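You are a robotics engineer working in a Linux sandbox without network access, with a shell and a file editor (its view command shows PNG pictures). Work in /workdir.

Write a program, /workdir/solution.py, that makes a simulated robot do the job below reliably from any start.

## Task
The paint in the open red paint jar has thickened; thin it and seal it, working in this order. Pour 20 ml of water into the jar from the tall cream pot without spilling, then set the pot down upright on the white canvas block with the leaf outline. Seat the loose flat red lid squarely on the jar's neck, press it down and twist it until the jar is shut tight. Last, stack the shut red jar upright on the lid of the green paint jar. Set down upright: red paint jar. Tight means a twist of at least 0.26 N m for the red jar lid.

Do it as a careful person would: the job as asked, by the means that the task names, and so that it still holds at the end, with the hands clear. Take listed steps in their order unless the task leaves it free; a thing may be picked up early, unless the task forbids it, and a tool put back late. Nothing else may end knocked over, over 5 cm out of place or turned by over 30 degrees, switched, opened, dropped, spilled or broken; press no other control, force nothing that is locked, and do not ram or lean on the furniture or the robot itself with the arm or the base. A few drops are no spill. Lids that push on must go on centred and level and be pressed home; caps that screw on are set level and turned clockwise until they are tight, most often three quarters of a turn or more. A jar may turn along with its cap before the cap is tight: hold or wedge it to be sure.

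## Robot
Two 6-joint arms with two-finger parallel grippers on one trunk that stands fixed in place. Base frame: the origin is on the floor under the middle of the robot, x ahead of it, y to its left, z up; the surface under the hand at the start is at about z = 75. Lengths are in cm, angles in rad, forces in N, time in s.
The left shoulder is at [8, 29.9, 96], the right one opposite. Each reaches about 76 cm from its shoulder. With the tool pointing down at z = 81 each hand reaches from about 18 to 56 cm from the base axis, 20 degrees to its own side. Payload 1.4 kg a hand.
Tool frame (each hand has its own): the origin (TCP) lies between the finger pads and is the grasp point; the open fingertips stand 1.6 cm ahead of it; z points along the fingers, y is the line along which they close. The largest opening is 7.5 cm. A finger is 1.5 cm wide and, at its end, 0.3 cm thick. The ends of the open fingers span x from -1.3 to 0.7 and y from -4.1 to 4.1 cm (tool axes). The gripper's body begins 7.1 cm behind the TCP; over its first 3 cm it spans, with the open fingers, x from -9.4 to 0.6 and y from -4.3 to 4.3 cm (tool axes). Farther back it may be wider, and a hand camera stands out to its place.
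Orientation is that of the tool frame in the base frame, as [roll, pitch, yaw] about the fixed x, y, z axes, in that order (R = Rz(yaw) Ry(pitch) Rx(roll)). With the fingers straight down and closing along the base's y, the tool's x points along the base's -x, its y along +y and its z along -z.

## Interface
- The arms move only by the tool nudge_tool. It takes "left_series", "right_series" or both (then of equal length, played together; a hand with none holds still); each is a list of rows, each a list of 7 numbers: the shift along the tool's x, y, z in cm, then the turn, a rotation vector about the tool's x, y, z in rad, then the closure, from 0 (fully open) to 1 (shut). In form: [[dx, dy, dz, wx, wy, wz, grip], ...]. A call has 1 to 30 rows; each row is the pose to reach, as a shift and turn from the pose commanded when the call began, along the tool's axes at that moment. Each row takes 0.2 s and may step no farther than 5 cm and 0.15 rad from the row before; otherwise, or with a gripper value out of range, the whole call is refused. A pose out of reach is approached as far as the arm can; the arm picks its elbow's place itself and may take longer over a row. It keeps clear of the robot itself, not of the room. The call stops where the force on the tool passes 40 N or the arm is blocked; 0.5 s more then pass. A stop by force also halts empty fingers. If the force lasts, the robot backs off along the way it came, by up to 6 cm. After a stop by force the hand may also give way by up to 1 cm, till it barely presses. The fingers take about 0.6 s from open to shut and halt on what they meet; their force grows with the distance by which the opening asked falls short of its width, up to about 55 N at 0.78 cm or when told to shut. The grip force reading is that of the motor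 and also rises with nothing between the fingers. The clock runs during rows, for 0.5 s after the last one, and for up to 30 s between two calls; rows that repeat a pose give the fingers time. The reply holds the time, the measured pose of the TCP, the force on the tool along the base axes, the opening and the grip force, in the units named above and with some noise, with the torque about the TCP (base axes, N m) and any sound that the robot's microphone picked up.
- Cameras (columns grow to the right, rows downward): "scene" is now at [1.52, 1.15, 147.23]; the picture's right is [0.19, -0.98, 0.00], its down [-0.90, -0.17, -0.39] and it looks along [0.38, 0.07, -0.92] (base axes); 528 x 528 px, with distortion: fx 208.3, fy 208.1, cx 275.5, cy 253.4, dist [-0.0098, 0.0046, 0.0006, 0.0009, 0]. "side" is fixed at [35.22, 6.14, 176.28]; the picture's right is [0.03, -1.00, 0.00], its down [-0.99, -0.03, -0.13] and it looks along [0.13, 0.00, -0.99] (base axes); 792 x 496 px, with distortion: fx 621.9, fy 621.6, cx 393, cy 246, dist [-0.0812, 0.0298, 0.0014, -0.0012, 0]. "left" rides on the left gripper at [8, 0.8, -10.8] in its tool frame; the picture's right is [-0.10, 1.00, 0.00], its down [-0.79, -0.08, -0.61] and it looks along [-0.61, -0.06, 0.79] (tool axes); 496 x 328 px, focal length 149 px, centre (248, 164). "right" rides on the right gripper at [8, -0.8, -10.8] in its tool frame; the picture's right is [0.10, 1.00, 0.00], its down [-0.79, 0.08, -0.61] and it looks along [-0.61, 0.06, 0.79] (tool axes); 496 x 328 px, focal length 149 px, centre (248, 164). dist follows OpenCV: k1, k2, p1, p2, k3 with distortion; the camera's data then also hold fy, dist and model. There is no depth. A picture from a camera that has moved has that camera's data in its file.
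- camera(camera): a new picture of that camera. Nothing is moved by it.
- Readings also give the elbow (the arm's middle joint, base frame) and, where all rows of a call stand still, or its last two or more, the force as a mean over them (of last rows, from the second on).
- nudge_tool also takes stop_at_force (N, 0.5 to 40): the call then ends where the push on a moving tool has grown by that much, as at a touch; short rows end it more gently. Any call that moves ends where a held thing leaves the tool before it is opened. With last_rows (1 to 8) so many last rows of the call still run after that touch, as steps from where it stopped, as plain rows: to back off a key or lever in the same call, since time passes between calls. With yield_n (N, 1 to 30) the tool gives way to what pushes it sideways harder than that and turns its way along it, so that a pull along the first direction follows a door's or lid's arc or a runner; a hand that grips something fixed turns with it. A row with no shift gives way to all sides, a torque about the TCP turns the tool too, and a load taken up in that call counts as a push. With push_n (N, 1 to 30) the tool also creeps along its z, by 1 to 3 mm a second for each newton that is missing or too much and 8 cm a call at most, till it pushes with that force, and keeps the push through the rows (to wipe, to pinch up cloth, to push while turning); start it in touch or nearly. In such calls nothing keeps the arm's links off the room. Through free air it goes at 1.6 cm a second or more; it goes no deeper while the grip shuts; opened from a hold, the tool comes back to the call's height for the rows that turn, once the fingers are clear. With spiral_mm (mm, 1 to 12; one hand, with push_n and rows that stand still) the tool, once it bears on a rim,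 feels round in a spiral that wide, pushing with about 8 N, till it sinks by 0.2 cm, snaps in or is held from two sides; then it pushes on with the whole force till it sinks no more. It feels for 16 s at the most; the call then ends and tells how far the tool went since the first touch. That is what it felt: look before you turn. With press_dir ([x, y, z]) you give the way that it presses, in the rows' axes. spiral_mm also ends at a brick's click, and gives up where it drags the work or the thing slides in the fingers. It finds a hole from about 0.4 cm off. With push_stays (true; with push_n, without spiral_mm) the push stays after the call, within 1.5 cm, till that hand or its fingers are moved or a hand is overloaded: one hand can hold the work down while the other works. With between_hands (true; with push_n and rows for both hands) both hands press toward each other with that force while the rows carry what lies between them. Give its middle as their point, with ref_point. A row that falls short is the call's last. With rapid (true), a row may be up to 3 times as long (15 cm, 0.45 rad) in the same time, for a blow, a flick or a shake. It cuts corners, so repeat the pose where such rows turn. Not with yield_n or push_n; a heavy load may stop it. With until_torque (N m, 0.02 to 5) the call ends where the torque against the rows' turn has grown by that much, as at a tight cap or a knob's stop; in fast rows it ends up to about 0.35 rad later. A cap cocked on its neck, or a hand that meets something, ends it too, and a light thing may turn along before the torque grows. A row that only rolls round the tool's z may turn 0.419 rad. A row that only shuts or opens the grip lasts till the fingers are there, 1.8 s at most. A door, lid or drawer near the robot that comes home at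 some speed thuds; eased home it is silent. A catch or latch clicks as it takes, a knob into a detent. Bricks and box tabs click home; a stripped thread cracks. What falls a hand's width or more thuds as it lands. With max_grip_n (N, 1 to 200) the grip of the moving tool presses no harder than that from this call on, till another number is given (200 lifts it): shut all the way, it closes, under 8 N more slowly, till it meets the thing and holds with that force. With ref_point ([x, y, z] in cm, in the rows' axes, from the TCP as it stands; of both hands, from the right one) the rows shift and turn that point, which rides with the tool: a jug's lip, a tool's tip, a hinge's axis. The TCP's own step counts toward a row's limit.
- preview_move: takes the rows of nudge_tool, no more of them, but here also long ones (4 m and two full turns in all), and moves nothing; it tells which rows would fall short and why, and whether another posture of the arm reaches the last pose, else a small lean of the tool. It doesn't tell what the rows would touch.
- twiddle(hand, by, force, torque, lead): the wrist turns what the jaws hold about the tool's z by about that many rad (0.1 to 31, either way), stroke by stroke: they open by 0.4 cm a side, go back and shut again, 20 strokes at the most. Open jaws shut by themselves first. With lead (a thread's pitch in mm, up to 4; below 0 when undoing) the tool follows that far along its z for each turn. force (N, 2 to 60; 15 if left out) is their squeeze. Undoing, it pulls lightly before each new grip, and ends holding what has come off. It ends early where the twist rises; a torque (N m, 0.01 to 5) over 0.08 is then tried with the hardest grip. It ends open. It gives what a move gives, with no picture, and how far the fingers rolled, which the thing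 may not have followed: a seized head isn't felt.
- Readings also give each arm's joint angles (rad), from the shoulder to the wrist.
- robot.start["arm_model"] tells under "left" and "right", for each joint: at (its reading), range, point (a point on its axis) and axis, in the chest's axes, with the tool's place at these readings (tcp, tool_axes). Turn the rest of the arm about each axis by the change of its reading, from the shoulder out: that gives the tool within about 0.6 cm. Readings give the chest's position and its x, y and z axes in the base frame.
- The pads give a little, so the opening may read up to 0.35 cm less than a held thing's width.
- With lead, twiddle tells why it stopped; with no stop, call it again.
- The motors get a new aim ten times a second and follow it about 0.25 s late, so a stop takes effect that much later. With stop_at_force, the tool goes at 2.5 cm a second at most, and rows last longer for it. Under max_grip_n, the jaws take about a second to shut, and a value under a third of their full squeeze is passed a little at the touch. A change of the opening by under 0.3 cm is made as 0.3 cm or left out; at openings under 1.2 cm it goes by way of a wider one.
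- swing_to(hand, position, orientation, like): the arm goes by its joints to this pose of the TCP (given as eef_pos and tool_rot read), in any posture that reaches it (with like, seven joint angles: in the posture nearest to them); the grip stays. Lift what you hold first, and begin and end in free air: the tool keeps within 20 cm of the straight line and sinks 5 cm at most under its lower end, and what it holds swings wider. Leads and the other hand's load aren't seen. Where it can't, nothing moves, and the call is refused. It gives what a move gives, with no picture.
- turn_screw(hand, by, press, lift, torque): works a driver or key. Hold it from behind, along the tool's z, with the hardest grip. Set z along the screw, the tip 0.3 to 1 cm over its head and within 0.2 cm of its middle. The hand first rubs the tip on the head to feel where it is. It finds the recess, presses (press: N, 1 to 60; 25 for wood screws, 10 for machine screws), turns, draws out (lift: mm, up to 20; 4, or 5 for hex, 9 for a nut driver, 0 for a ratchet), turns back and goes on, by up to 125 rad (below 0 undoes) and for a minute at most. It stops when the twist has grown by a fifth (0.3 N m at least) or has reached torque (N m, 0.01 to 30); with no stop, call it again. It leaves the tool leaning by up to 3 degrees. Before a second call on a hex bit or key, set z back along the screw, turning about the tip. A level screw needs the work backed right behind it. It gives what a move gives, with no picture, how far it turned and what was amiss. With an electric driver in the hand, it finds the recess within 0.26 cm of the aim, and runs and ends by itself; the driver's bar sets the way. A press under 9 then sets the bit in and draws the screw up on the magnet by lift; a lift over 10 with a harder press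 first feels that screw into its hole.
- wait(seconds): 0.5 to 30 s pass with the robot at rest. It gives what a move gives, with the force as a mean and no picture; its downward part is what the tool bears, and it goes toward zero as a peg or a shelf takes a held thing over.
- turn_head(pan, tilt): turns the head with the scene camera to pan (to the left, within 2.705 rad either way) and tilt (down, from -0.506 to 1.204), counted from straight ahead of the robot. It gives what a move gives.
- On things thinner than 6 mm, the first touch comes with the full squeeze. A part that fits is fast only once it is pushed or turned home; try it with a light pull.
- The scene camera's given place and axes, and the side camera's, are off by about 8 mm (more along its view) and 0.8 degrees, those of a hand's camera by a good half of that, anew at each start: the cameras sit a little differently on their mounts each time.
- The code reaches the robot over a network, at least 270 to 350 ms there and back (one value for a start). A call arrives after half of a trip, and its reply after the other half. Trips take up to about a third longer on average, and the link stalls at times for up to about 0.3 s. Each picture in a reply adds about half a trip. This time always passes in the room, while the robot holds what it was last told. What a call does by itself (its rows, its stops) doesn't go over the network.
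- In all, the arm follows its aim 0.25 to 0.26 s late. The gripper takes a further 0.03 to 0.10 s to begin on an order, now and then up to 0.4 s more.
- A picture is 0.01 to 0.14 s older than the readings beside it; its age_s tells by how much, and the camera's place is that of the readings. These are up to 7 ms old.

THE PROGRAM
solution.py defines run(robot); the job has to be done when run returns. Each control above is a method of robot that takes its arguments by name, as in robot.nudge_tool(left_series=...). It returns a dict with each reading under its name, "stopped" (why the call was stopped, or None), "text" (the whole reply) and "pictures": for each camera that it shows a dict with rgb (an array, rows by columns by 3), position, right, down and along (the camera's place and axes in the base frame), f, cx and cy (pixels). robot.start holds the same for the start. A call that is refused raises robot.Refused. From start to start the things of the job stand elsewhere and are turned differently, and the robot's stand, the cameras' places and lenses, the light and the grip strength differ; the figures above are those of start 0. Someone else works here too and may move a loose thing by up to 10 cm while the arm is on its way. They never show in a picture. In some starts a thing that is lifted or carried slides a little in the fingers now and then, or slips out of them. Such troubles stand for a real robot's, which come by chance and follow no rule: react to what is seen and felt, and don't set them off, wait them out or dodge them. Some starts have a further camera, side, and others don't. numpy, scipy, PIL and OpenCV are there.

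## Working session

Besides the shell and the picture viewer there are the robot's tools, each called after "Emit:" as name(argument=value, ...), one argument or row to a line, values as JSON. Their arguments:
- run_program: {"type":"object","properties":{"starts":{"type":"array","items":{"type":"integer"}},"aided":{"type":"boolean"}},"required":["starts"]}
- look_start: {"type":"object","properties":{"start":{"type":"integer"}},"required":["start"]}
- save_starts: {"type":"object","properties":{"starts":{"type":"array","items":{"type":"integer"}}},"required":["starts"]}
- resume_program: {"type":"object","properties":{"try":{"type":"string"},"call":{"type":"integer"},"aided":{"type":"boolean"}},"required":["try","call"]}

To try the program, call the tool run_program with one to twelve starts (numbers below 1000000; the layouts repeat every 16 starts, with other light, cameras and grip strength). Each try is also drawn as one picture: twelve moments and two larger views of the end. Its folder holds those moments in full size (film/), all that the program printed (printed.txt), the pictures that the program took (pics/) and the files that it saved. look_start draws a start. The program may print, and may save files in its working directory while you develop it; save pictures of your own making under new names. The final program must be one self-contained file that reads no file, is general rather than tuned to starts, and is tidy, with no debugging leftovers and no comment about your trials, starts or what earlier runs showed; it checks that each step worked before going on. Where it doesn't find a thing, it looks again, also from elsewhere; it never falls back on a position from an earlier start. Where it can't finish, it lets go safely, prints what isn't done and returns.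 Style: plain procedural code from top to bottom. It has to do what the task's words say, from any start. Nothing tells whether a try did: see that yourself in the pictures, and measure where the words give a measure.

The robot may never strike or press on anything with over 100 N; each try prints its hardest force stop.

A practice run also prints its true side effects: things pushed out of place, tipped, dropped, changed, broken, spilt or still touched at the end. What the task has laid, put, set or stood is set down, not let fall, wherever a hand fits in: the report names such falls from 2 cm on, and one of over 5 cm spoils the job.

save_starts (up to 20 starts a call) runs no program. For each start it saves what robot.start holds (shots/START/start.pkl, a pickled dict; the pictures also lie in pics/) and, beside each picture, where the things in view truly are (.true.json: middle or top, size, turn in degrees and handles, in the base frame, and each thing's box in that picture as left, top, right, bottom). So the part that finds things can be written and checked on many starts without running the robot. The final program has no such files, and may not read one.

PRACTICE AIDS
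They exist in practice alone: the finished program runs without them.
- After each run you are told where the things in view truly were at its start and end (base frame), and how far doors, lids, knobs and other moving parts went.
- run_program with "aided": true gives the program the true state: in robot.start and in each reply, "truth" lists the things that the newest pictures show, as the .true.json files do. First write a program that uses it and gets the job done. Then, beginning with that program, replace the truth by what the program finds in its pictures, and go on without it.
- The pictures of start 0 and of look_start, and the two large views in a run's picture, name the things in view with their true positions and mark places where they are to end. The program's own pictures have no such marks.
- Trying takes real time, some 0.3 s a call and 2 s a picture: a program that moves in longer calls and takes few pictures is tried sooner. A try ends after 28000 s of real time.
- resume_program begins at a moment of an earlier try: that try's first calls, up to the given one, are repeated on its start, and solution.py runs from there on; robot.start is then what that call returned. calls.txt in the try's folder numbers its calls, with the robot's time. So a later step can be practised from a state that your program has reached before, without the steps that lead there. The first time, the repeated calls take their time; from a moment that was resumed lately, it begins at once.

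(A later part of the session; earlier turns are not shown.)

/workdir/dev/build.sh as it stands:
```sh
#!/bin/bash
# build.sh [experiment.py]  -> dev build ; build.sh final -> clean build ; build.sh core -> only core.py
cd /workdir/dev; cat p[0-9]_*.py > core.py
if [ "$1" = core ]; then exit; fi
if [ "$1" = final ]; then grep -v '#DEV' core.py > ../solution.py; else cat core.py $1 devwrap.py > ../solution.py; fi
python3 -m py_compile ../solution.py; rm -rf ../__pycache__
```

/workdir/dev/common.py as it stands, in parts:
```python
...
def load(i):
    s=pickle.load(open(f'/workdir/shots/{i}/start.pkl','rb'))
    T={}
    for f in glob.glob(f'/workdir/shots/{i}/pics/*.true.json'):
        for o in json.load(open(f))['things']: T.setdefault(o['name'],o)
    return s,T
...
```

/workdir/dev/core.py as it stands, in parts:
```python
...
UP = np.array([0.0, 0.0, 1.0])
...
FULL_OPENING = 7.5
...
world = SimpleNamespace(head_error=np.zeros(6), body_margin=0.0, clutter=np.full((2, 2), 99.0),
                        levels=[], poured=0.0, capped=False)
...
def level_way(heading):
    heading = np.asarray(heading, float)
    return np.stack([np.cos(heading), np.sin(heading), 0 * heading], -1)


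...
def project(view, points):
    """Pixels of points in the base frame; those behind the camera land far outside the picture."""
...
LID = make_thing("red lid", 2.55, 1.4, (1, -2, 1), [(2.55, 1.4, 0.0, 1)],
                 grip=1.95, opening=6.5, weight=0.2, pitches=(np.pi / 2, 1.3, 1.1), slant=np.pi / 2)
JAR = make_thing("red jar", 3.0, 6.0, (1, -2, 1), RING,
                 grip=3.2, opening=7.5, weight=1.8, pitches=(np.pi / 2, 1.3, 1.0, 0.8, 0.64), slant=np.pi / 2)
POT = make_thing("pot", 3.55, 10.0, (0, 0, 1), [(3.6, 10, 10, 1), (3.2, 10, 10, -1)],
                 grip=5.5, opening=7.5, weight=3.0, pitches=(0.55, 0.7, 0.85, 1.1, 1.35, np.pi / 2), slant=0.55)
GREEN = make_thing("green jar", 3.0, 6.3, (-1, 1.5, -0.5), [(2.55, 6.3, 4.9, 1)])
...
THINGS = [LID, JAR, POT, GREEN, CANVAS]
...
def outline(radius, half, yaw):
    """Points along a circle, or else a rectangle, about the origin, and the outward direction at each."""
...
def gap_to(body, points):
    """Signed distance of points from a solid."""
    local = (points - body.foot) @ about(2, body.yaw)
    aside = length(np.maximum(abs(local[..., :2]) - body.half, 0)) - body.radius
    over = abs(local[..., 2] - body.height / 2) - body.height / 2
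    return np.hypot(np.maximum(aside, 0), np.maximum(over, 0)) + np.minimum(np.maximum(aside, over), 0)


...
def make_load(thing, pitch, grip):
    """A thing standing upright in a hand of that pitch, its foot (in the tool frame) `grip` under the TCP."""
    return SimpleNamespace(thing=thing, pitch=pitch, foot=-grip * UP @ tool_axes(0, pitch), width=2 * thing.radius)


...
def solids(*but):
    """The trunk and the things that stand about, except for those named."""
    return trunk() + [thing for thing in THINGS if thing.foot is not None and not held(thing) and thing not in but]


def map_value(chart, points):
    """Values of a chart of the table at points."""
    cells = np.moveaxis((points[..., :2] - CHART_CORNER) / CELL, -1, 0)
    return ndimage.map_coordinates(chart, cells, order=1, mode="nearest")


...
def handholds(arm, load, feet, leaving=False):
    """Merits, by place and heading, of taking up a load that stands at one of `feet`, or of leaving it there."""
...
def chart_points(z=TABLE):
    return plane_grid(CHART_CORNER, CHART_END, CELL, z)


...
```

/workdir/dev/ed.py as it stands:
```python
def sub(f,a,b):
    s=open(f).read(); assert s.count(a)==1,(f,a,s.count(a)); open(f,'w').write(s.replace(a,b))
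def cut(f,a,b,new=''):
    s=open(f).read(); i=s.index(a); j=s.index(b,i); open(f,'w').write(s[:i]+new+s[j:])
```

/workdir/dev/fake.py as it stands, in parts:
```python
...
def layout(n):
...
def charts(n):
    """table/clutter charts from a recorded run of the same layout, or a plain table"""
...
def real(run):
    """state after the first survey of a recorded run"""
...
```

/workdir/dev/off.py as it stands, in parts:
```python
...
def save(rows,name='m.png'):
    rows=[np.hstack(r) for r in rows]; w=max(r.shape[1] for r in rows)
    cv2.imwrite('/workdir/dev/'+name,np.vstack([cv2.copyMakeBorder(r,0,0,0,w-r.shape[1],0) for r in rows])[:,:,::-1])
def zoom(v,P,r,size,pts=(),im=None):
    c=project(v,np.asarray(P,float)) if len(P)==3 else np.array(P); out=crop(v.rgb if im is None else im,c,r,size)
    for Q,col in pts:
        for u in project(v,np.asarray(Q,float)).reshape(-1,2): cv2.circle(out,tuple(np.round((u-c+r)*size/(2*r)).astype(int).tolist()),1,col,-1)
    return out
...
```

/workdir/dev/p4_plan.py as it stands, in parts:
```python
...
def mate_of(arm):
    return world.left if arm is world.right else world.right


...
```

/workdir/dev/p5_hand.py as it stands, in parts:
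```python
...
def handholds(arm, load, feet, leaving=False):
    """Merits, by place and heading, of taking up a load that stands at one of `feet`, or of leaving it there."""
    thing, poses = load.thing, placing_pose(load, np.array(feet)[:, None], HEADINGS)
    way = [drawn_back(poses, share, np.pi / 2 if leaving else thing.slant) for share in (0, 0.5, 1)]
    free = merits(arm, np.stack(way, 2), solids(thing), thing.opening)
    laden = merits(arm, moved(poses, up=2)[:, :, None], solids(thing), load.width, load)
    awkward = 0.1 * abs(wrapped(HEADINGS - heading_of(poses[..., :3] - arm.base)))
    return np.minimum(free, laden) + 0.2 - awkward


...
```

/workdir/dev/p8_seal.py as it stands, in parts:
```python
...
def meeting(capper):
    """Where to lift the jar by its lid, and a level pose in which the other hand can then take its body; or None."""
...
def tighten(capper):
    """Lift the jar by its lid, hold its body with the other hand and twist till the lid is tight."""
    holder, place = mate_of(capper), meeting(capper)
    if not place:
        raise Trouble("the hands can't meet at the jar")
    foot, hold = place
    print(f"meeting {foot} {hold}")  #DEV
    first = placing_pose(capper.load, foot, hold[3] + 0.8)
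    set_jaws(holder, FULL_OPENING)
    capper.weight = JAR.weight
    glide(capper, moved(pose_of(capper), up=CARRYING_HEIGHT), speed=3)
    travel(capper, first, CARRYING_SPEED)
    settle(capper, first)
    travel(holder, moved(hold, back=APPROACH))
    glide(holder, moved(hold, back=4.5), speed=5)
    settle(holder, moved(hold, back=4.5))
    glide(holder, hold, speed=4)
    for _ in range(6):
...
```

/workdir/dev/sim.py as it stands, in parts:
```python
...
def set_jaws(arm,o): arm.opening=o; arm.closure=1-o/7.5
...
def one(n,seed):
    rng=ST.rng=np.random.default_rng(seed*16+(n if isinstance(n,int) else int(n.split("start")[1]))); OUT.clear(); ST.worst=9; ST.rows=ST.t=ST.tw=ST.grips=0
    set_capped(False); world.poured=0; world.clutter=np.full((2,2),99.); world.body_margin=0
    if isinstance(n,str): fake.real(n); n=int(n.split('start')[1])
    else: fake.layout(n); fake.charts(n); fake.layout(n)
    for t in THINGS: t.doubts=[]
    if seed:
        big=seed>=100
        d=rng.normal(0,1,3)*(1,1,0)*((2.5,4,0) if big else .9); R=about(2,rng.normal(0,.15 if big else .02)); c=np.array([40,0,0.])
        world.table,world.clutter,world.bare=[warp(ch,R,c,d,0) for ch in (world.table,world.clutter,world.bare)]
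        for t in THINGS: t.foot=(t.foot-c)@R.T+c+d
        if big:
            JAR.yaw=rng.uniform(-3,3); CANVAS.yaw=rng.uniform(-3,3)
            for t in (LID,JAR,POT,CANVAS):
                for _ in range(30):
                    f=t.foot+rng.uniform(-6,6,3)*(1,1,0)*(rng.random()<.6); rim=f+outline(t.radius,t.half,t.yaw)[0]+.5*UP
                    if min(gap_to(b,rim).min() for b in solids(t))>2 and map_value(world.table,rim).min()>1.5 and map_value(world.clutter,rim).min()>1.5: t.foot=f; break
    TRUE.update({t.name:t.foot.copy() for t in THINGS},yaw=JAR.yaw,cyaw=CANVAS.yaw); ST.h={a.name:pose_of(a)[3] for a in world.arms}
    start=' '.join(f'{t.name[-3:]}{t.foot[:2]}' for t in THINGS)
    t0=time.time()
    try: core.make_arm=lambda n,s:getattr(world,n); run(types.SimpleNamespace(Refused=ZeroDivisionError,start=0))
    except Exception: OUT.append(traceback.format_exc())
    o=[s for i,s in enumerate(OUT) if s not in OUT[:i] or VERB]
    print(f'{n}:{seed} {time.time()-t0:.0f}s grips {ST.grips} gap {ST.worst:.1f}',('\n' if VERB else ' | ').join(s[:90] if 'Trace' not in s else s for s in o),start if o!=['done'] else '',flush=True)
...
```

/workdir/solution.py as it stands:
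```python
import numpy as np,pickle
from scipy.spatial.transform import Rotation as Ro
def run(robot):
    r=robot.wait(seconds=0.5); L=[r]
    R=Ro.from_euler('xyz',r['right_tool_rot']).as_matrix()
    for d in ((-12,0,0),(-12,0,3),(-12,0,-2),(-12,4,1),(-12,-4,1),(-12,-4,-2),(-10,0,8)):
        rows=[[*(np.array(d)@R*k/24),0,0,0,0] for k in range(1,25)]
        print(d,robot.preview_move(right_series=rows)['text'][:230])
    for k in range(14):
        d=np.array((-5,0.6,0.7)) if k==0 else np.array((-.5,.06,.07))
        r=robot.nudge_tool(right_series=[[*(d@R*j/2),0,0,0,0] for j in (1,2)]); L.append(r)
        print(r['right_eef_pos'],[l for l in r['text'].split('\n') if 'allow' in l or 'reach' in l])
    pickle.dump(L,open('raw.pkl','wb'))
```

```bash
cd /workdir/dev && grep -h -m1 "sight pot" ../runs/{058_start100,059_start404,060_start500,062_start628,057_start308}/debug.txt; ./build.sh core >/dev/null; python3 - <<'E'
from ed import *
sub('sim.py',"""    TRUE.update({t.name""","""    if seed>=200:
        for _ in range(2):
            i,j=rng.choice(4,2,replace=False); t,u=[LID,JAR,POT,GREEN][i],[LID,JAR,POT,GREEN][j]
            if t is GREEN: t,u=u,t
            for _ in range(60):
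                f=u.foot+(t.radius+u.radius+rng.uniform(.8,2.5))*level_way(rng.uniform(-3.2,3.2)); rim=f+outline(t.radius,t.half,t.yaw)[0]+.5*UP
                if min(gap_to(b,rim).min() for b in solids(t))>.7 and map_value(world.table,rim).min()>1.5 and map_value(world.clutter,rim).min()>1.5 and 28<f[0]<56: t.foot=f; break
    TRUE.update({t.name""")
sub('sim.py',"big=seed>=100","big=100<=seed<200")
E
cat > t114.py <<'E'
import fake
from core import *
fake.layout(4); fake.charts(4); fake.layout(4)
for d in (0,.5,1,1.3,1.6):
    JAR.foot=np.array([50.8,-2.9-d,75])
    print(d,[round(handholds(a,make_load(JAR,p,JAR.grip),[JAR.foot]).max(),1) for a in world.arms for p in JAR.pitches])
E
python3 t114.py; (for s in 0 1 2; do python3 sim.py a:$s; done > s_new1.txt 2>&1 &) ; for s in 200 201 202; do python3 sim.py a:$s; done > s_new2.txt 2>&1; while pgrep -f "sim.py a" >/dev/null; do sleep 3; done; cat s_new1.txt s_new2.txt | grep -v "[0-9] done $" | cut -c1-330
```

```text
#86 sight pot [ 50.85 -12.08  75.  ] moved [ 0.22 -0.18  0.  ] score 0.97
#111 sight pot [ 50.85 -12.08  75.  ] moved [ 0.34 -0.22  0.  ] score 0.95
#97 sight pot [ 50.83 -12.06  75.  ] moved [ 0.18 -0.22  0.  ] score 0.94
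#119 sight pot [ 50.89 -12.16  75.  ] moved [ 0.32 -0.18  0.  ] score 0.96
#116 sight pot [ 50.83 -12.16  75.  ] moved [ 0.18 -0.26  0.  ] score 0.96
0 [np.float64(-8.8), np.float64(-8.8), np.float64(1.8), np.float64(1.8), np.float64(1.8), np.float64(0.6), np.float64(1.5), np.float64(-8.8), np.float64(-8.8), np.float64(-8.8)]
0.5 [np.float64(-8.8), np.float64(-8.8), np.float64(1.6), np.float64(1.6), np.float64(1.6), np.float64(-8.8), np.float64(1.5), np.float64(-8.8), np.float64(-8.8), np.float64(-8.8)]
1 [np.float64(-8.8), np.float64(-8.8), np.float64(1.5), np.float64(1.5), np.float64(1.5), np.float64(0.6), np.float64(1.5), np.float64(-8.8), np.float64(-8.8), np.float64(-8.8)]
1.3 [np.float64(-8.8), np.float64(-8.8), np.float64(1.4), np.float64(1.4), np.float64(1.4), np.float64(0.6), np.float64(1.4), np.float64(-8.8), np.float64(-8.8), np.float64(-8.8)]
1.6 [np.float64(-8.8), np.float64(-8.8), np.float64(-8.8), np.float64(-8.8), np.float64(-8.8), np.float64(-8.8), np.float64(-8.8), np.float64(-8.8), np.float64(-8.8), np.float64(-8.8)]
0:201 5s grips 6 gap -0.3 no hand can bring the red lid to [38  4 75] | done lid[55.99 11.82] jar[51.66 33.7 ] pot[49.19 10.94] jar[62.04 13.79] vas[ 42.35 -13.49]
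2:201 4s grips 6 gap -0.3 no way to pour from the pot into the jar | done lid[44.61  6.09] jar[44.42 13.46] pot[41.26 20.28] jar[60.37 -4.11] vas[ 38.09 -17.7 ]
4:201 18s grips 0 gap 4.0 no way to pour from the pot into the jar | no hand can bring the red jar to [34 -4 75] | no hand can bring the red jar to [34 -2 75] | not done: pouring 20 ml of water into the red jar; standing the pot on the leaf canvas; sh lid[40.69  2.64] jar[54.34 -6.39] pot[49.62 -0.35] jar[61.34 -6.23] vas[ 49.86
9:201 2s grips 6 gap -0.3 the left hand has no clear way to [54.6  8.5 84.4] | done lid[54.1   8.51] jar[51.09 22.75] pot[47.71  4.87] jar[54.55  1.86] vas[ 38.89 -29.73]
14:201 4s grips 6 gap -0.3 no way to pour from the pot into the jar | done lid[32.1  18.17] jar[44.   23.13] pot[49.76 17.63] jar[52.93  9.75] vas[ 41.15 -19.32]
3:202 6s grips 7 gap -0.3 no hand can bring the red jar to [32  8 75] | done lid[54.73  2.25] jar[54.36 10.56] pot[40.48  2.52] jar[59.77  6.4 ] vas[ 39.65 -17.07]
6:202 3s grips 5 gap -0.3 no way to pour from the pot into the jar | done lid[35.52 20.12] jar[46.89 15.29] pot[52.83 19.75] jar[56.65 12.47] vas[ 45.17 -13.02]
12:202 1s grips 5 gap -0.4 the right hand can't reach [46.1 -3.6 83. ] | done lid[ 47.07 -24.41] jar[45.89 -3.39] pot[ 54.91 -27.58] jar[ 42.87 -31.19] vas[ 20.82 -43.92]
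13:202 4s grips 6 gap -0.4 the right hand can't reach [36.5  7.2 82.9] | done lid[ 51.57 -16.38] jar[36.34  7.33] pot[28.07  7.46] jar[ 57.12 -10.6 ] vas[ 33.17 -32.35]
```

```bash
cd /workdir/dev && python3 - <<'E'
from ed import *
sub('p5_hand.py',"solids(thing), load.width, load)\n    awkward","solids(thing), load.width, load if leaving else None)\n    awkward")
E
./build.sh core >/dev/null; python3 t114.py | sed 's/np.float64//g'; (for s in 203 204 205 206; do python3 sim.py a:$s; done > s_new1.txt 2>&1 &) ; for s in 200 201 202 207; do python3 sim.py a:$s; done > s_new2.txt 2>&1; while pgrep -f "sim.py a" >/dev/null; do sleep 3; done; cat s_new1.txt s_new2.txt | grep -v "[0-9] done $" | sed 's/pouring 20 ml of water into the red jar; standing the pot on the leaf canvas; sh/ALL/' | cut -c1-330
```

```text
0 [(-8.8), (-8.8), (2.0), (2.1), (1.8), (0.6), (1.5), (-8.8), (-8.8), (-8.8)]
0.5 [(-8.8), (-8.8), (1.9), (2.1), (1.8), (-8.8), (1.5), (-8.8), (-8.8), (-8.8)]
1 [(-8.8), (-8.8), (1.8), (2.0), (1.7), (0.6), (1.5), (-8.8), (-8.8), (-8.8)]
1.3 [(-8.8), (-8.8), (1.7), (2.0), (1.7), (0.6), (1.4), (-8.8), (-8.8), (-8.8)]
1.6 [(-8.8), (-8.8), (1.6), (1.9), (1.7), (-8.8), (1.4), (-8.8), (-8.8), (-8.8)]
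4:203 148s grips 2 gap 1.3 no hand can bring the red lid to [38 -4 75] | not done: shutting the red jar tight; stacking the red jar on the green jar lid[55.02 -4.58] jar[47.83  0.54] pot[ 49.1  -10.76] jar[62.21 -5.01] vas[ 51.32 -31.01]
7:203 4s grips 7 gap -0.3 the right hand can't reach [48.6  4.2 84.2] | done lid[36.58 -3.31] jar[42.85  7.04] pot[ 49.47 -11.17] jar[ 57.75 -10.83] vas[ 37.75 -37.39]
9:203 7s grips 8 gap -0.4 the right hand has no clear way to [36.9 11.7 86.4] | done lid[35.62 10.25] jar[54.36 -5.56] pot[35.49 -2.15] jar[56.53  2.03] vas[ 39.4  -28.79]
1:204 128s grips 5 gap -0.3 no hand can bring the pot to [ 17.4 -43.6  76.6] | no hand can bring the pot to [ 16.8 -43.4  76.6] | no hand can bring the pot to [ 17.3 -43.8  76.6] | no hand can bring the pot to [ 16.9 -44.   76.6] | no hand can bring the pot to [ 17.4 -43.9  76.6] | no hand can bring the pot to [ 17.3 -43.6  76.6
3:205 92s grips 2 gap 2.4 no hand can bring the red lid to [38  4 75] | not done: shutting the red jar tight; stacking the red jar on the green jar lid[55.66  0.21] jar[39.25 23.77] pot[51.93  6.68] jar[59.61  6.37] vas[ 39.56 -17.14]
13:205 5s grips 6 gap -0.4 the right hand has no clear way to [37.6 12.2 86.4] | done lid[39.8  -1.65] jar[39.58  8.15] pot[32.07  1.19] jar[61.05 -8.96] vas[ 37.98 -31.63]
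0:201 21s grips 6 gap -0.3 no hand can bring the red lid to [38  4 75] | done lid[55.99 11.82] jar[51.66 33.7 ] pot[49.19 10.94] jar[62.04 13.79] vas[ 42.35 -13.49]
2:201 7s grips 7 gap -0.4 the right hand has no clear way to [37.4 11.9 86.4] | done lid[44.61  6.09] jar[44.42 13.46] pot[41.26 20.28] jar[60.37 -4.11] vas[ 38.09 -17.7 ]
4:201 18s grips 0 gap 4.0 no hand can bring the red jar to [34 -4 75] | no hand can bring the red jar to [34 -2 75] | not done: ALL lid[40.69  2.64] jar[54.34 -6.39] pot[49.62 -0.35] jar[61.34 -6.23] vas[ 49.86 -31.97]
6:202 2s grips 5 gap -0.3 no way to pour from the pot into the jar | done lid[35.52 20.12] jar[46.89 15.29] pot[52.83 19.75] jar[56.65 12.47] vas[ 45.17 -13.02]
12:202 1s grips 5 gap -0.4 the right hand can't reach [46.1 -3.6 83. ] | done lid[ 47.07 -24.41] jar[45.89 -3.39] pot[ 54.91 -27.58] jar[ 42.87 -31.19] vas[ 20.82 -43.92]
13:202 4s grips 6 gap -0.4 the right hand can't reach [36.5  7.2 82.9] | done lid[ 51.57 -16.38] jar[36.34  7.33] pot[28.07  7.46] jar[ 57.12 -10.6 ] vas[ 33.17 -32.35]
```

```bash
cd /workdir/dev && python3 - <<'E'
from ed import *
sub('p8_seal.py',"""    holder, place = mate_of(capper), meeting(capper)
    if not place:""","""    holder = mate_of(capper)
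    set_jaws(holder, FULL_OPENING)
    place = meeting(capper)
    if not place:""")
sub('p8_seal.py',"""hold[3] + 0.8)
    set_jaws(holder, FULL_OPENING)
""","""hold[3] + 0.8)
""")
E
./build.sh core >/dev/null; (python3 sim.py 9:203 13:205 2:201 a:0 a:1 a:2 a:3 > s_new1.txt 2>&1 &) ; python3 sim.py a:4 a:5 a:100 a:102  > s_new2.txt 2>&1; while pgrep -f "sim.py [a9]" >/dev/null; do sleep 3; done; cat s_new1.txt s_new2.txt | grep -v "[0-9] done $" | sed 's/pouring 20 ml of water into the red jar; standing the pot on the leaf canvas; sh/ALL/' | cut -c1-300; cat s_new1.txt s_new2.txt | awk '{a+=$4; if($6<m)m=$6} END{print NR,a/NR,m}'
```

```text
12:5 3s grips 6 gap -0.3 the left hand can't reach [49.  -1.6 84.2] | done lid[ 31.09 -12.43] jar[44.28 -5.59] pot[ 28.9  -30.48] jar[ 39.73 -33.17] vas[ 17.01 -44.67]
131 5.70229 -0.3
```

```bash
cd /workdir/dev && ./build.sh x0.py
```

```text
(no output)
```

Emit:
run_program(
  starts=[804,809,806,508,509,510],
  aided=true,
)

```text
start 804: the program ran to its end; ended at 354 s after 151 calls; force stops 0; side effects: none; picture: runs/086_start804/film.png
truly, at the start (base frame, cm): brush pot middle [50.0, -11.3, 80.0], turned 180.0 degrees; red paint jar middle [50.8, -2.9, 78.0], turned -106.0 degrees; leaf canvas block middle [52.6, -31.5, 75.8], turned 122.0 degrees; green paint jar middle [63.0, -5.3, 78.0], turned -45.0 degrees; red jar lid middle [42.0, 2.7, 75.7], turned 180.0 degrees; green jar lid middle [63.0, -5.3, 80.6], turned -45.0 degrees
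truly, at the end (base frame, cm): brush pot middle [50.0, -11.3, 80.0], turned 180.0 degrees; red paint jar middle [50.8, -2.9, 78.0], turned -106.0 degrees; leaf canvas block middle [52.6, -31.5, 75.8], turned 122.0 degrees; green paint jar middle [63.0, -5.3, 78.0], turned -45.0 degrees
truly, parts that move: camera head turns from -30 (shut) to 30 (open) degrees: -0 at the start, -0 to -0 on the way, -0 at the end; camera swivel turns from -90 (shut) to 90 (open) degrees: -0 at the start, -0 to -0 on the way, -0 at the end
#59 no hand can bring the red jar to [36 -4 75]
#72 no hand can bring the red jar to [40 -6 75]
#85 no hand can bring the red jar to [40 -6 75]
#98 no hand can bring the red jar to [40 -6 75]
#111 no hand can bring the red jar to [40 -6 75]
#124 no hand can bring the red jar to [34  2 75]
#137 no hand can bring the red jar to [36 -4 75]
#149 no hand can bring the red jar to [40 -6 75]
#151 not done: pouring 20 ml of water into the red jar; standing the pot on the leaf canvas; shutting the red jar tight; stacking the red jar on the green jar

start 809: the program ran to its end; ended at 679 s after 327 calls; force stops 0; side effects: none; picture: runs/086_start809/film.png
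truly, at the start (base frame, cm): brush pot middle [33.3, -2.4, 80.0], turned 160.0 degrees; red paint jar middle [51.6, 23.0, 78.0], turned -49.0 degrees; leaf canvas block middle [37.5, -29.0, 75.8], turned -156.0 degrees; green paint jar middle [54.3, 2.0, 78.0], turned -45.0 degrees; red jar lid middle [33.3, 10.0, 75.7], turned 180.0 degrees; green jar lid middle [54.3, 2.0, 80.6], turned -45.0 degrees; yellow jar lid middle [64.3, 0.8, 80.6], turned -36.0 degrees
truly, at the end (base frame, cm): brush pot middle [37.9, -28.6, 81.6], turned 118.0 degrees; red paint jar middle [54.5, 2.1, 84.3], turned -70.0 degrees; leaf canvas block middle [37.5, -29.0, 75.8], turned -156.0 degrees; green paint jar middle [54.3, 2.0, 78.0], turned -45.0 degrees
truly, parts that move: bottle side tripod leg turns from 0 (shut) to 72 (open) degrees: -0 at the start, -0 to -0 on the way, -0 at the end
#165 poured 21 ml
#289 the lid is tight: 0.64 N m read
#327 done

start 806: the program ran to its end; ended at 621 s after 303 calls; force stops 0; side effects: none; picture: runs/086_start806/film.png
truly, at the start (base frame, cm): brush pot middle [41.8, 7.5, 80.0], turned -167.0 degrees; red paint jar middle [49.6, 34.4, 78.0], turned 130.0 degrees; leaf canvas block middle [46.1, -13.1, 75.8], turned 37.0 degrees; green paint jar middle [58.0, 12.2, 78.0], turned -45.0 degrees; red jar lid middle [37.0, 20.2, 75.7], turned -180.0 degrees; juice cup middle [68.6, -21.0, 79.9], turned 180.0 degrees; water bottle middle [78.2, -30.6, 89.4], turned 158.0 degrees; green jar lid middle [58.0, 12.2, 80.6], turned -45.0 degrees; green bottle cap middle [78.2, -30.6, 103.3], turned 158.0 degrees; bottle side tripod leg middle [77.2, -48.8, 76.3], turned to -0.0 degrees (shut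 0.0, open 72.0)
truly, at the end (base frame, cm): brush pot middle [46.3, -12.9, 81.6], turned 176.0 degrees; red paint jar middle [57.8, 12.2, 84.3], turned -85.0 degrees; leaf canvas block middle [46.1, -13.1, 75.8], turned 37.0 degrees; green paint jar middle [58.0, 12.2, 78.0], turned -45.0 degrees; sponge middle [58.0, 57.0, 76.6]
truly, parts that move: bottle side tripod leg turns from 0 (shut) to 72 (open) degrees: -0 at the start, -0 to -0 on the way, -0 at the end; ink pad lid turns from 0 (shut) to 175 (open) degrees: 175 at the start, 175 to 175 on the way, 175 at the end
#135 poured 19 ml
#268 the lid is tight: 0.69 N m read
#303 done

start 508: the program ran to its end; ended at 718 s after 373 calls; force stops 0; side effects: none; picture: runs/086_start508/film.png
truly, at the start (base frame, cm): brush pot middle [31.9, -29.8, 80.0], turned 38.0 degrees; red paint jar middle [46.6, -4.5, 78.0], turned 93.0 degrees; leaf canvas block middle [20.4, -44.3, 75.8], turned -178.0 degrees; green paint jar middle [42.8, -32.2, 78.0], turned -90.0 degrees; green jar lid middle [42.8, -32.2, 80.6], turned -90.0 degrees; yellow jar lid middle [49.0, -40.1, 80.6], turned -81.0 degrees; yellow paint jar middle [49.0, -40.1, 78.0], turned -81.0 degrees; juice cup middle [30.2, -59.9, 79.9], turned 135.0 degrees; red jar lid middle [33.6, -11.7, 75.7], turned 135.0 degrees; water bottle middle [30.2, -73.4, 89.4], turned 113.0 degrees
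truly, at the end (base frame, cm): brush pot middle [23.0, -45.8, 81.6], turned -112.0 degrees; red paint jar middle [42.8, -32.1, 84.3], turned -42.0 degrees; leaf canvas block middle [20.4, -44.4, 75.8], turned -178.0 degrees; green paint jar middle [42.8, -32.2, 78.0], turned -90.0 degrees; red jar lid middle [42.8, -32.1, 87.0], turned -85.0 degrees; juice cup middle [30.2, -59.9, 79.9], turned 135.0 degrees; green jar lid middle [42.8, -32.2, 80.6], turned -90.0 degrees; green bottle cap middle [30.2, -73.4, 103.3], turned 113.0 degrees; yellow jar lid middle [49.0, -40.1, 80.6], turned -81.0 degrees; water bottle middle [30.2, -73.4, 89.4], turned 113.0 degrees; yellow paint jar middle [49.0, -40.1, 78.0], turned -81.0 degrees
truly, parts that move: bottle side tripod leg turns from 0 (shut) to 72 (open) degrees: -0 at the start, -0 to -0 on the way, -0 at the end; camera swivel turns from -90 (shut) to 90 (open) degrees: -0 at the start, -0 to -0 on the way, -0 at the end; camera head turns from -30 (shut) to 30 (open) degrees: -0 at the start, -0 to -0 on the way, -0 at the end
#140 poured 19 ml
#354 the lid is tight: 0.70 N m read
#373 done

start 509: the program ran to its end; ended at 651 s after 331 calls; force stops 0; side effects: none; picture: runs/086_start509/film.png
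truly, at the start (base frame, cm): brush pot middle [40.4, -11.2, 80.0], turned -41.0 degrees; red paint jar middle [37.1, 8.5, 78.0], turned -173.0 degrees; leaf canvas block middle [34.2, -31.2, 75.8], turned 76.0 degrees; green paint jar middle [58.0, -9.3, 78.0], turned -45.0 degrees; red jar lid middle [37.0, -1.3, 75.7], turned 180.0 degrees; green jar lid middle [58.0, -9.3, 80.6], turned -45.0 degrees
truly, at the end (base frame, cm): brush pot middle [34.7, -31.7, 81.6], turned -61.0 degrees; red paint jar middle [57.9, -9.4, 84.3], turned 14.0 degrees; leaf canvas block middle [34.2, -31.2, 75.8], turned 76.0 degrees; green paint jar middle [58.0, -9.3, 78.0], turned -45.0 degrees; sponge middle [58.0, 57.0, 76.6]
truly, parts that move: bottle side tripod leg turns from 0 (shut) to 72 (open) degrees: -0 at the start, -0 to -0 on the way, -0 at the end
#154 poured 19 ml
#292 the lid is tight: 0.65 N m read
#331 done

start 510: the program ran to its end; ended at 1129 s after 548 calls; force stops 0; side effects: none; picture: runs/086_start510/film.png
truly, at the start (base frame, cm): brush pot middle [32.0, 7.7, 80.0], turned 104.0 degrees; red paint jar middle [43.8, 24.2, 78.0], turned -60.0 degrees; leaf canvas block middle [41.8, -18.3, 75.8], turned -36.0 degrees; green paint jar middle [53.0, 11.0, 78.0], turned -45.0 degrees; juice cup middle [63.6, -21.0, 79.9], turned 180.0 degrees; red jar lid middle [32.0, 19.0, 75.7], turned -180.0 degrees; water bottle middle [73.2, -30.6, 89.4], turned 158.0 degrees; green jar lid middle [53.0, 11.0, 80.6], turned -45.0 degrees; green bottle cap middle [73.2, -30.6, 103.3], turned 158.0 degrees; bottle side tripod leg middle [72.2, -48.8, 76.3], turned to -0.0 degrees (shut 0.0, open 72.0); camera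 swivel middle [75.1, -52.0, 92.4], turned to -0.0 degrees (shut -90.0, open 90.0); stick camera middle [75.1, -52.1, 83.7], turned 158.0 degrees; camera head middle [75.1, -52.0, 94.7], turned to -0.0 degrees (shut -30.0, open 30.0); yellow jar lid middle [63.0, 9.8, 80.6], turned -36.0 degrees; pink rinse cup middle [81.9, -41.0, 80.0], turned -180.0 degrees; yellow paint jar middle [63.0, 9.8, 78.0], turned -36.0 degrees
truly, at the end (base frame, cm): brush pot middle [41.6, -19.4, 81.6], turned 94.0 degrees; red paint jar middle [52.9, 11.2, 84.3], turned -32.0 degrees; leaf canvas block middle [42.0, -19.5, 75.8], turned -36.0 degrees; green paint jar middle [53.0, 11.0, 78.0], turned -45.0 degrees; sponge middle [53.0, 57.0, 76.6]
truly, parts that move: bottle side tripod leg turns from 0 (shut) to 72 (open) degrees: -0 at the start, -0 to -0 on the way, -0 at the end; camera swivel turns from -90 (shut) to 90 (open) degrees: -0 at the start, -0 to -0 on the way, -0 at the end; camera head turns from -30 (shut) to 30 (open) degrees: -0 at the start, -0 to -0 on the way, -0 at the end; back tripod leg turns from 0 (shut) to 72 (open) degrees: -0 at the start, -0 to -0 on the way, -0 at the end
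#110 the pot has slid by 3.8 cm between the fingers
#157 the pot has slid by 3.8 cm between the fingers
#214 the pot has slid by 0.4 cm between the fingers
#330 poured 19 ml
#515 the lid is tight: 0.73 N m read
#548 done
```

```bash
cd /workdir/dev && head -12 ../runs/086_start804/debug.txt; grep -v "tilt\|level\|gap \|touch\|turned" ../runs/086_start510/debug.txt | cut -c1-130 | head -70; ./build.sh core >/dev/null; cat > t115.py <<'E'
import fake,off
from core import *
v=fake.real('086_start804')
for t in THINGS: print(t.name,t.foot)
print([round(float(handholds(a,make_load(JAR,p,JAR.grip),[JAR.foot]).max()),1) for a in world.arms for p in JAR.pitches])
im=v.rgb.copy(); P=chart_points()[world.clutter==0]
for u in project(v,P): cv2.circle(im,tuple(np.round(u).astype(int).tolist()),0,(255,0,255),-1)
off.save([[off.zoom(v,np.array([50,-5,75.]),90,600),off.zoom(v,np.array([50,-5,75.]),90,600,im=im)]])
E
python3 t115.py
```

```text
#46 calibration: 91 pairs of pictures agree within 0.57 px
#53 sight leaf canvas [ 53.05 -32.25  75.  ] moved [-0.62  0.42  0.  ] score 0.96
#53 canvas wood 0.00 blank 1.00 marks 383 round 0.26
#56 sight red jar [51.53 -3.41 75.  ] moved [0.2  0.26 0.  ] score 0.61
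#59 sight red jar [51.67 -3.73 75.  ] moved [ 0.14 -0.32  0.  ] score 0.51
#59 plan right p0.7 [36 -4 75] False h 2.27 sw 0.4 side 1.57 bare 0.31
#59 no hand can bring the red jar to [36 -4 75]
#66 sight leaf canvas [ 53.01 -32.21  75.  ] moved [-0.66  0.46  0.  ] score 0.96
#66 canvas wood 0.00 blank 1.00 marks 484 round 0.22
#69 sight red jar [51.57 -3.43 75.  ] moved [0.24 0.24 0.  ] score 0.60
#72 sight red jar [51.71 -3.75 75.  ] moved [ 0.14 -0.32  0.  ] score 0.53
#72 plan right p0.7 [40 -6 75] False h 2.09 sw 0.4 side 2.79 bare 0.30
#47 calibration: 91 pairs of pictures agree within 0.52 px
#54 sight leaf canvas [ 41.56 -19.08  75.  ] moved [-0.44 -0.08  0.  ] score 0.99
#54 canvas wood 0.00 blank 1.00 marks 497 round 0.18
#58 sight red jar [44.24 23.63 75.  ] moved [0.24 0.3  0.  ] score 0.53
#61 sight red jar [44.16 23.65 75.  ] moved [-0.08  0.02  0.  ] score 0.56
#61 plan right p0.55 [42  2 75] False h 2.27 sw 0.4 side 2.97 bare 0.52
#65 sight red jar [44.38 23.57 75.  ] moved [ 0.22 -0.08  0.  ] score 0.37
#77 set down red jar: [-0.11 -0.02  0.08 -0.   -0.  ]
#83 sight red jar [42.06  2.06 75.  ] moved [0.06 0.06 0.  ] score 0.63
#86 sight red jar [42.12  2.22 75.  ] moved [0.06 0.16 0.  ] score 0.55
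#86 plan right p0.55 [42.12  2.22 75.  ] True h 2.27 sw 0.4 side 2.77 bare 2.76
#90 sight red jar [41.94  2.18 75.  ] moved [-0.18 -0.04  0.  ] score 0.59
#94 sight pot [32.39  7.45 75.35] moved [0.02 0.26 0.35] score 0.94
#96 wood on pot 0.00
#102 pot drop -0.72 score 6.33
#104 pot drop -0.60 score 7.36
#109 ring 0.26 -0.22 0.36 0.63
#110 pot drop 3.12 score 0.68
#110 the pot has slid by 3.8 cm between the fingers
#115 set down pot: [ 1.34  0.37  1.84 -0.03 -0.07]
#125 sight leaf canvas [ 41.52 -20.    75.  ] moved [-0.48  0.    0.  ] score 0.99
#125 canvas wood 0.00 blank 1.00 marks 164 round 0.12
#129 sight red jar [41.97  2.01 75.  ] moved [ 0.64 -0.32  0.  ] score 0.59
#132 sight red jar [42.07  2.19 75.  ] moved [0.1  0.18 0.  ] score 0.50
#132 plan right p0.55 [42.07  2.19 75.  ] True h 2.27 sw 0.4 side 2.77 bare 2.75
#136 sight red jar [41.93  2.17 75.  ] moved [-0.14 -0.02  0.  ] score 0.59
#140 sight pot [34.1   7.93 75.35] moved [0.02 0.2  0.35] score 0.93
#142 wood on pot 0.00
#148 pot drop -0.72 score 5.70
#150 pot drop -0.56 score 6.49
#156 ring 0.32 -0.20 0.39 0.66
#157 pot drop 3.12 score 0.70
#157 the pot has slid by 3.8 cm between the fingers
#169 set down pot: [ 0.32  0.58  1.67 -0.   -0.04]
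#179 sight leaf canvas [ 41.73 -20.29  75.  ] moved [-0.6   0.04  0.  ] score 0.99
#179 canvas wood 0.00 blank 1.00 marks 865 round 0.25
#183 sight red jar [41.97  2.01 75.  ] moved [ 0.64 -0.32  0.  ] score 0.59
#186 sight red jar [42.09  2.19 75.  ] moved [0.12 0.18 0.  ] score 0.51
#186 plan right p0.55 [42.09  2.19 75.  ] True h 2.27 sw 0.4 side 2.77 bare 2.75
#190 sight red jar [41.95  2.19 75.  ] moved [-0.14 -0.    0.  ] score 0.59
#194 sight pot [34.69  8.75 75.35] moved [0.06 0.16 0.35] score 0.92
#196 wood on pot 0.00
#205 pot drop -0.72 score 6.12
#207 pot drop -0.56 score 6.88
#213 ring 0.32 -0.16 0.37 0.65
#214 pot drop -0.32 score 5.78
#214 the pot has slid by 0.4 cm between the fingers
#220 set down pot: [-0.09 -0.05 -0.17  0.01 -0.  ]
#230 sight leaf canvas [ 41.71 -20.31  75.  ] moved [-0.62  0.02  0.  ] score 0.99
#230 canvas wood 0.00 blank 1.00 marks 367 round 0.18
#234 sight red jar [41.97  2.01 75.  ] moved [ 0.64 -0.32  0.  ] score 0.59
#237 sight red jar [42.07  2.19 75.  ] moved [0.1  0.18 0.  ] score 0.51
#237 plan right p0.55 [42.07  2.19 75.  ] True h 2.27 sw 0.4 side 2.77 bare 2.76
#241 sight red jar [41.93  2.23 75.  ] moved [-0.14  0.04  0.  ] score 0.57
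#245 sight pot [34.08 10.22 75.35] moved [0.12 0.2  0.35] score 0.91
#247 wood on pot 0.00
#252 pot drop -0.72 score 6.18
#254 pot drop -0.56 score 6.68
#260 ring 0.32 -0.18 0.38 0.68
#261 pot drop -0.64 score 5.50
#330 poured 19 ml
#334 wood on leaf canvas 0.00
#336 set down pot: [-0.45  0.   -0.45  0.    0.02]
#342 sight pot [ 41.31 -20.25  76.6 ] moved [-0.4   0.06  0.  ] score 0.83
#342 pot on canvas at [-0.36 -0.19  1.6 ]
#347 sight red lid [32.39 18.43 75.  ] moved [-0.24 -0.22  0.  ] score 0.88
#349 wood on red lid 0.00
#360 sight red jar [41.73  2.05 75.  ] moved [-0.2  -0.18  0.  ] score 0.81
#360 lid in hand [0.12 0.   1.97] [ 0.21 -0.08  1.97] 0.76
#367 mouth [0.16 0.16 0.  ] off [0.41 0.89 6.  ] 0.39
calibration: 91 pairs of pictures agree within 0.57 px
red lid [43.03  2.25 75.  ]
red jar [51.33 -3.67 75.  ]
pot [ 50.93 -11.98  75.  ]
green jar [64.81 -6.14 75.  ]
leaf canvas [ 53.67 -32.67  75.  ]
[-8.8, -8.8, -8.8, -8.8, -8.8, -8.8, -8.8, -8.8, -8.8, -8.8]
```

View /workdir/dev/m.png

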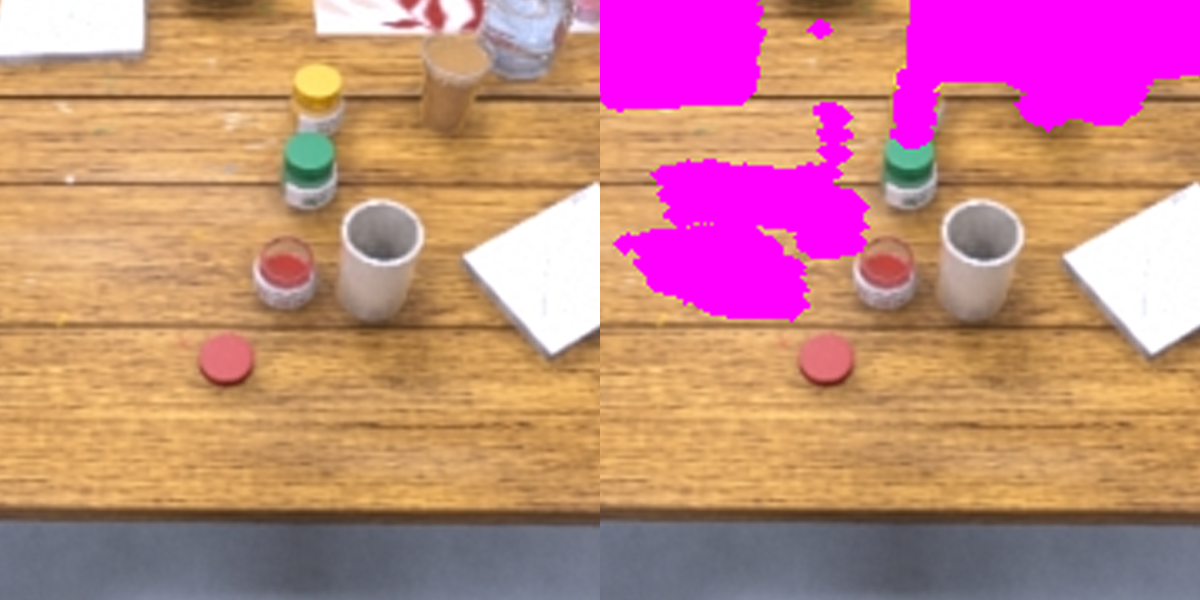

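```bash
cd /workdir/dev && sed -n 1,95p p6_survey.py; grep -n "colours_of\|wood_mask" p*.py | cut -c1-140
```

```text
# ---------------------------------------------------------------- surveying the table

def colours_of(rgb):
    """Where a picture is red, green, pale, white, wooden and plainly wooden, and how reddish, blue and light it is."""
    red, blue = tints(cv2.GaussianBlur(rgb, (0, 0), 0.7))
    wood = wood_mask(rgb)
    light = np.log(rgb[..., 1] + 8.0)
    redder, bluer, lighter = [image - (np.median(image[wood]) if wood.any() else 0) for image in (red, blue, light)]
    pale, faded = (abs(red) < 0.22) & (blue > -0.33), np.where(rgb[..., 0] > 243, 0.5, 1.0)
    return SimpleNamespace(
        red=(red > 0.4 * faded) & (red + blue > 0.25 * faded), green=red < -0.2,
        pale=pale, white=pale & ((lighter > 0.21) | (rgb[..., 1] > 245)),
        wood=wood, plain=wood & (abs(bluer) < 0.22) & (lighter < 0.3), bluer=bluer, light=light,
        reddish=np.clip((redder + bluer - 0.1) / 0.3, 0, 1) * np.clip((red - 0.2) / 0.2, 0, 1))


def chart_points(z=TABLE):
    return plane_grid(CHART_CORNER, CHART_END, CELL, z)


def charted(view, image, height=0.0):
    """A picture drawn onto the level plane at that height over the table."""
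    return sample(image.astype(np.float32), project(view, chart_points(TABLE + height)))


def mean_between(chart, inner, outer, half=(0.0, 0.0), yaw=0.0):
    """A chart's mean at these distances round each cell, or round a rectangle centred there."""
    size = CELL * np.ceil((outer + np.hypot(*half)) / CELL)
    local = plane_grid((-size, -size), (size + CELL / 2, size + CELL / 2), CELL, 0) @ about(2, yaw)
    distance = length(np.maximum(abs(local[..., :2]) - half, 0))
    kernel = (distance >= inner) & (distance <= outer)
    return cv2.filter2D(chart, -1, kernel / kernel.sum())


def hull_of(pixels, shape):
    hull = cv2.convexHull(np.round(pixels).astype(np.int32))
    return cv2.fillConvexPoly(np.zeros(shape[:2], np.uint8), hull, 1) > 0


def covered_by(view, bodies, margin):
    """The pixels that solids cover in a picture."""
    mask = np.zeros(view.rgb.shape[:2], bool)
    for body in bodies:
        rim = outline(0 if any(body.half) else 1, np.add(body.half, body.radius), body.yaw)
        rim = body.foot + rim[0] * (1 if any(body.half) else body.radius) + margin * rim[1]
        pixels = project(view, np.r_[rim, rim + body.height * UP])
        if pixels.min() > -1e4:
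            mask |= hull_of(pixels, mask.shape)
    return mask


def robot_solids():
    """The trunk and the arms."""
    bodies = trunk()
    for arm in world.arms:
        upper = np.c_[np.linspace(arm.base, skeleton(arm, arm.joints)[0], 6), np.full(6, 6.0)]
        bodies += [solid(ball[:3] - ball[3] * UP, 2 * ball[3], ball[3])
                   for ball in np.r_[upper, arm_balls(arm, arm.joints, arm.opening, arm.load)]]
    return bodies


def place_scores(view, seen, thing):
    """How much (up to about 1) the colours round each cell fit a thing standing there, and the turn that fits best."""
    if thing is CANVAS:
        known = charted(view, ~covered_by(view, robot_solids(), 0.0), thing.height)
        white = known * charted(view, seen.white * 1.0 - seen.wood, thing.height)
        scores = np.array([sum(sign * mean_between(white, *band, thing.half, yaw)
                               / (mean_between(known, *band, thing.half, yaw) + 0.15)
                               for sign, band in ((0.7, (0, 0)), (-0.5, (0.5, 2)))) for yaw in HEADINGS[:18]])
        return scores.max(0), HEADINGS[scores.argmax(0)]
    if thing is POT:
        scores = (mean_between(charted(view, seen.pale, thing.height), 0, 3.4)
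                  - mean_between(charted(view, seen.white, thing.height), 0, 2.7))
    elif thing is JAR and not world.capped:
        red = charted(view, seen.reddish * ~covered_by(view, [body for body in solids() if body is LID], 1.0), 3.9)
        scores = 1.3 * mean_between(red, 0, 2.7) - 4 * mean_between(red, 4.8, 6)
    else:
        colour = charted(view, seen.green if thing is GREEN else seen.red, thing.height)
        light = charted(view, seen.light, thing.height)
        uneven = np.sqrt(abs(mean_between(light ** 2, 0, 1.6) - mean_between(light, 0, 1.6) ** 2))
        scores = mean_between(colour, 0, 2.1) - mean_between(colour, 3.3, 4.3) - 2 * uneven
    return scores, np.full(scores.shape, thing.yaw)


def search(view, thing):
    """Look for a thing all over the table within the hands' reach.  Returns whether it was found."""
    points, found = chart_points(), []
    reach = np.min([length(points[..., :2] - arm.base[:2]) for arm in world.arms], 0)
    scores, yaws = place_scores(view, colours_of(view.rgb), thing)
    scores = scores * (world.table > 0) * (reach < 72)
    for place, trust in thing.doubts:
        scores[length(points - place) < (8 if thing is CANVAS else 3)] *= trust
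    while scores.max() > 0.52 and len(found) < 12:
p2_cam.py:63:def wood_mask(rgb):
p2_cam.py:76:    usable = cv2.erode(wood_mask(view.rgb).astype(np.uint8), np.ones((5, 5)), borderValue=0)
p3_find.py:82:    print(f"canvas wood {wood_mask(rgb).mean():.2f} blank {blank.mean():.2f} marks {len(marks)} round {roundness:.2f}")  #DEV
p3_find.py:83:    return wood_mask(rgb).mean() < 0.25 and (roundness < 0.62 or blank.mean() < 0.9)
p5_hand.py:58:    seen = colours_of(view.rgb)
p6_survey.py:5:def colours_of(rgb):
p6_survey.py:8:    wood = wood_mask(rgb)
p6_survey.py:91:    scores, yaws = place_scores(view, colours_of(view.rgb), thing)
p6_survey.py:112:    wood = ndimage.binary_opening(charted(view, wood_mask(view.rgb)) > 0.5, iterations=3)
p6_survey.py:120:    strange = table & ~colours_of(view.rgb).plain & ~robot & ~things
```

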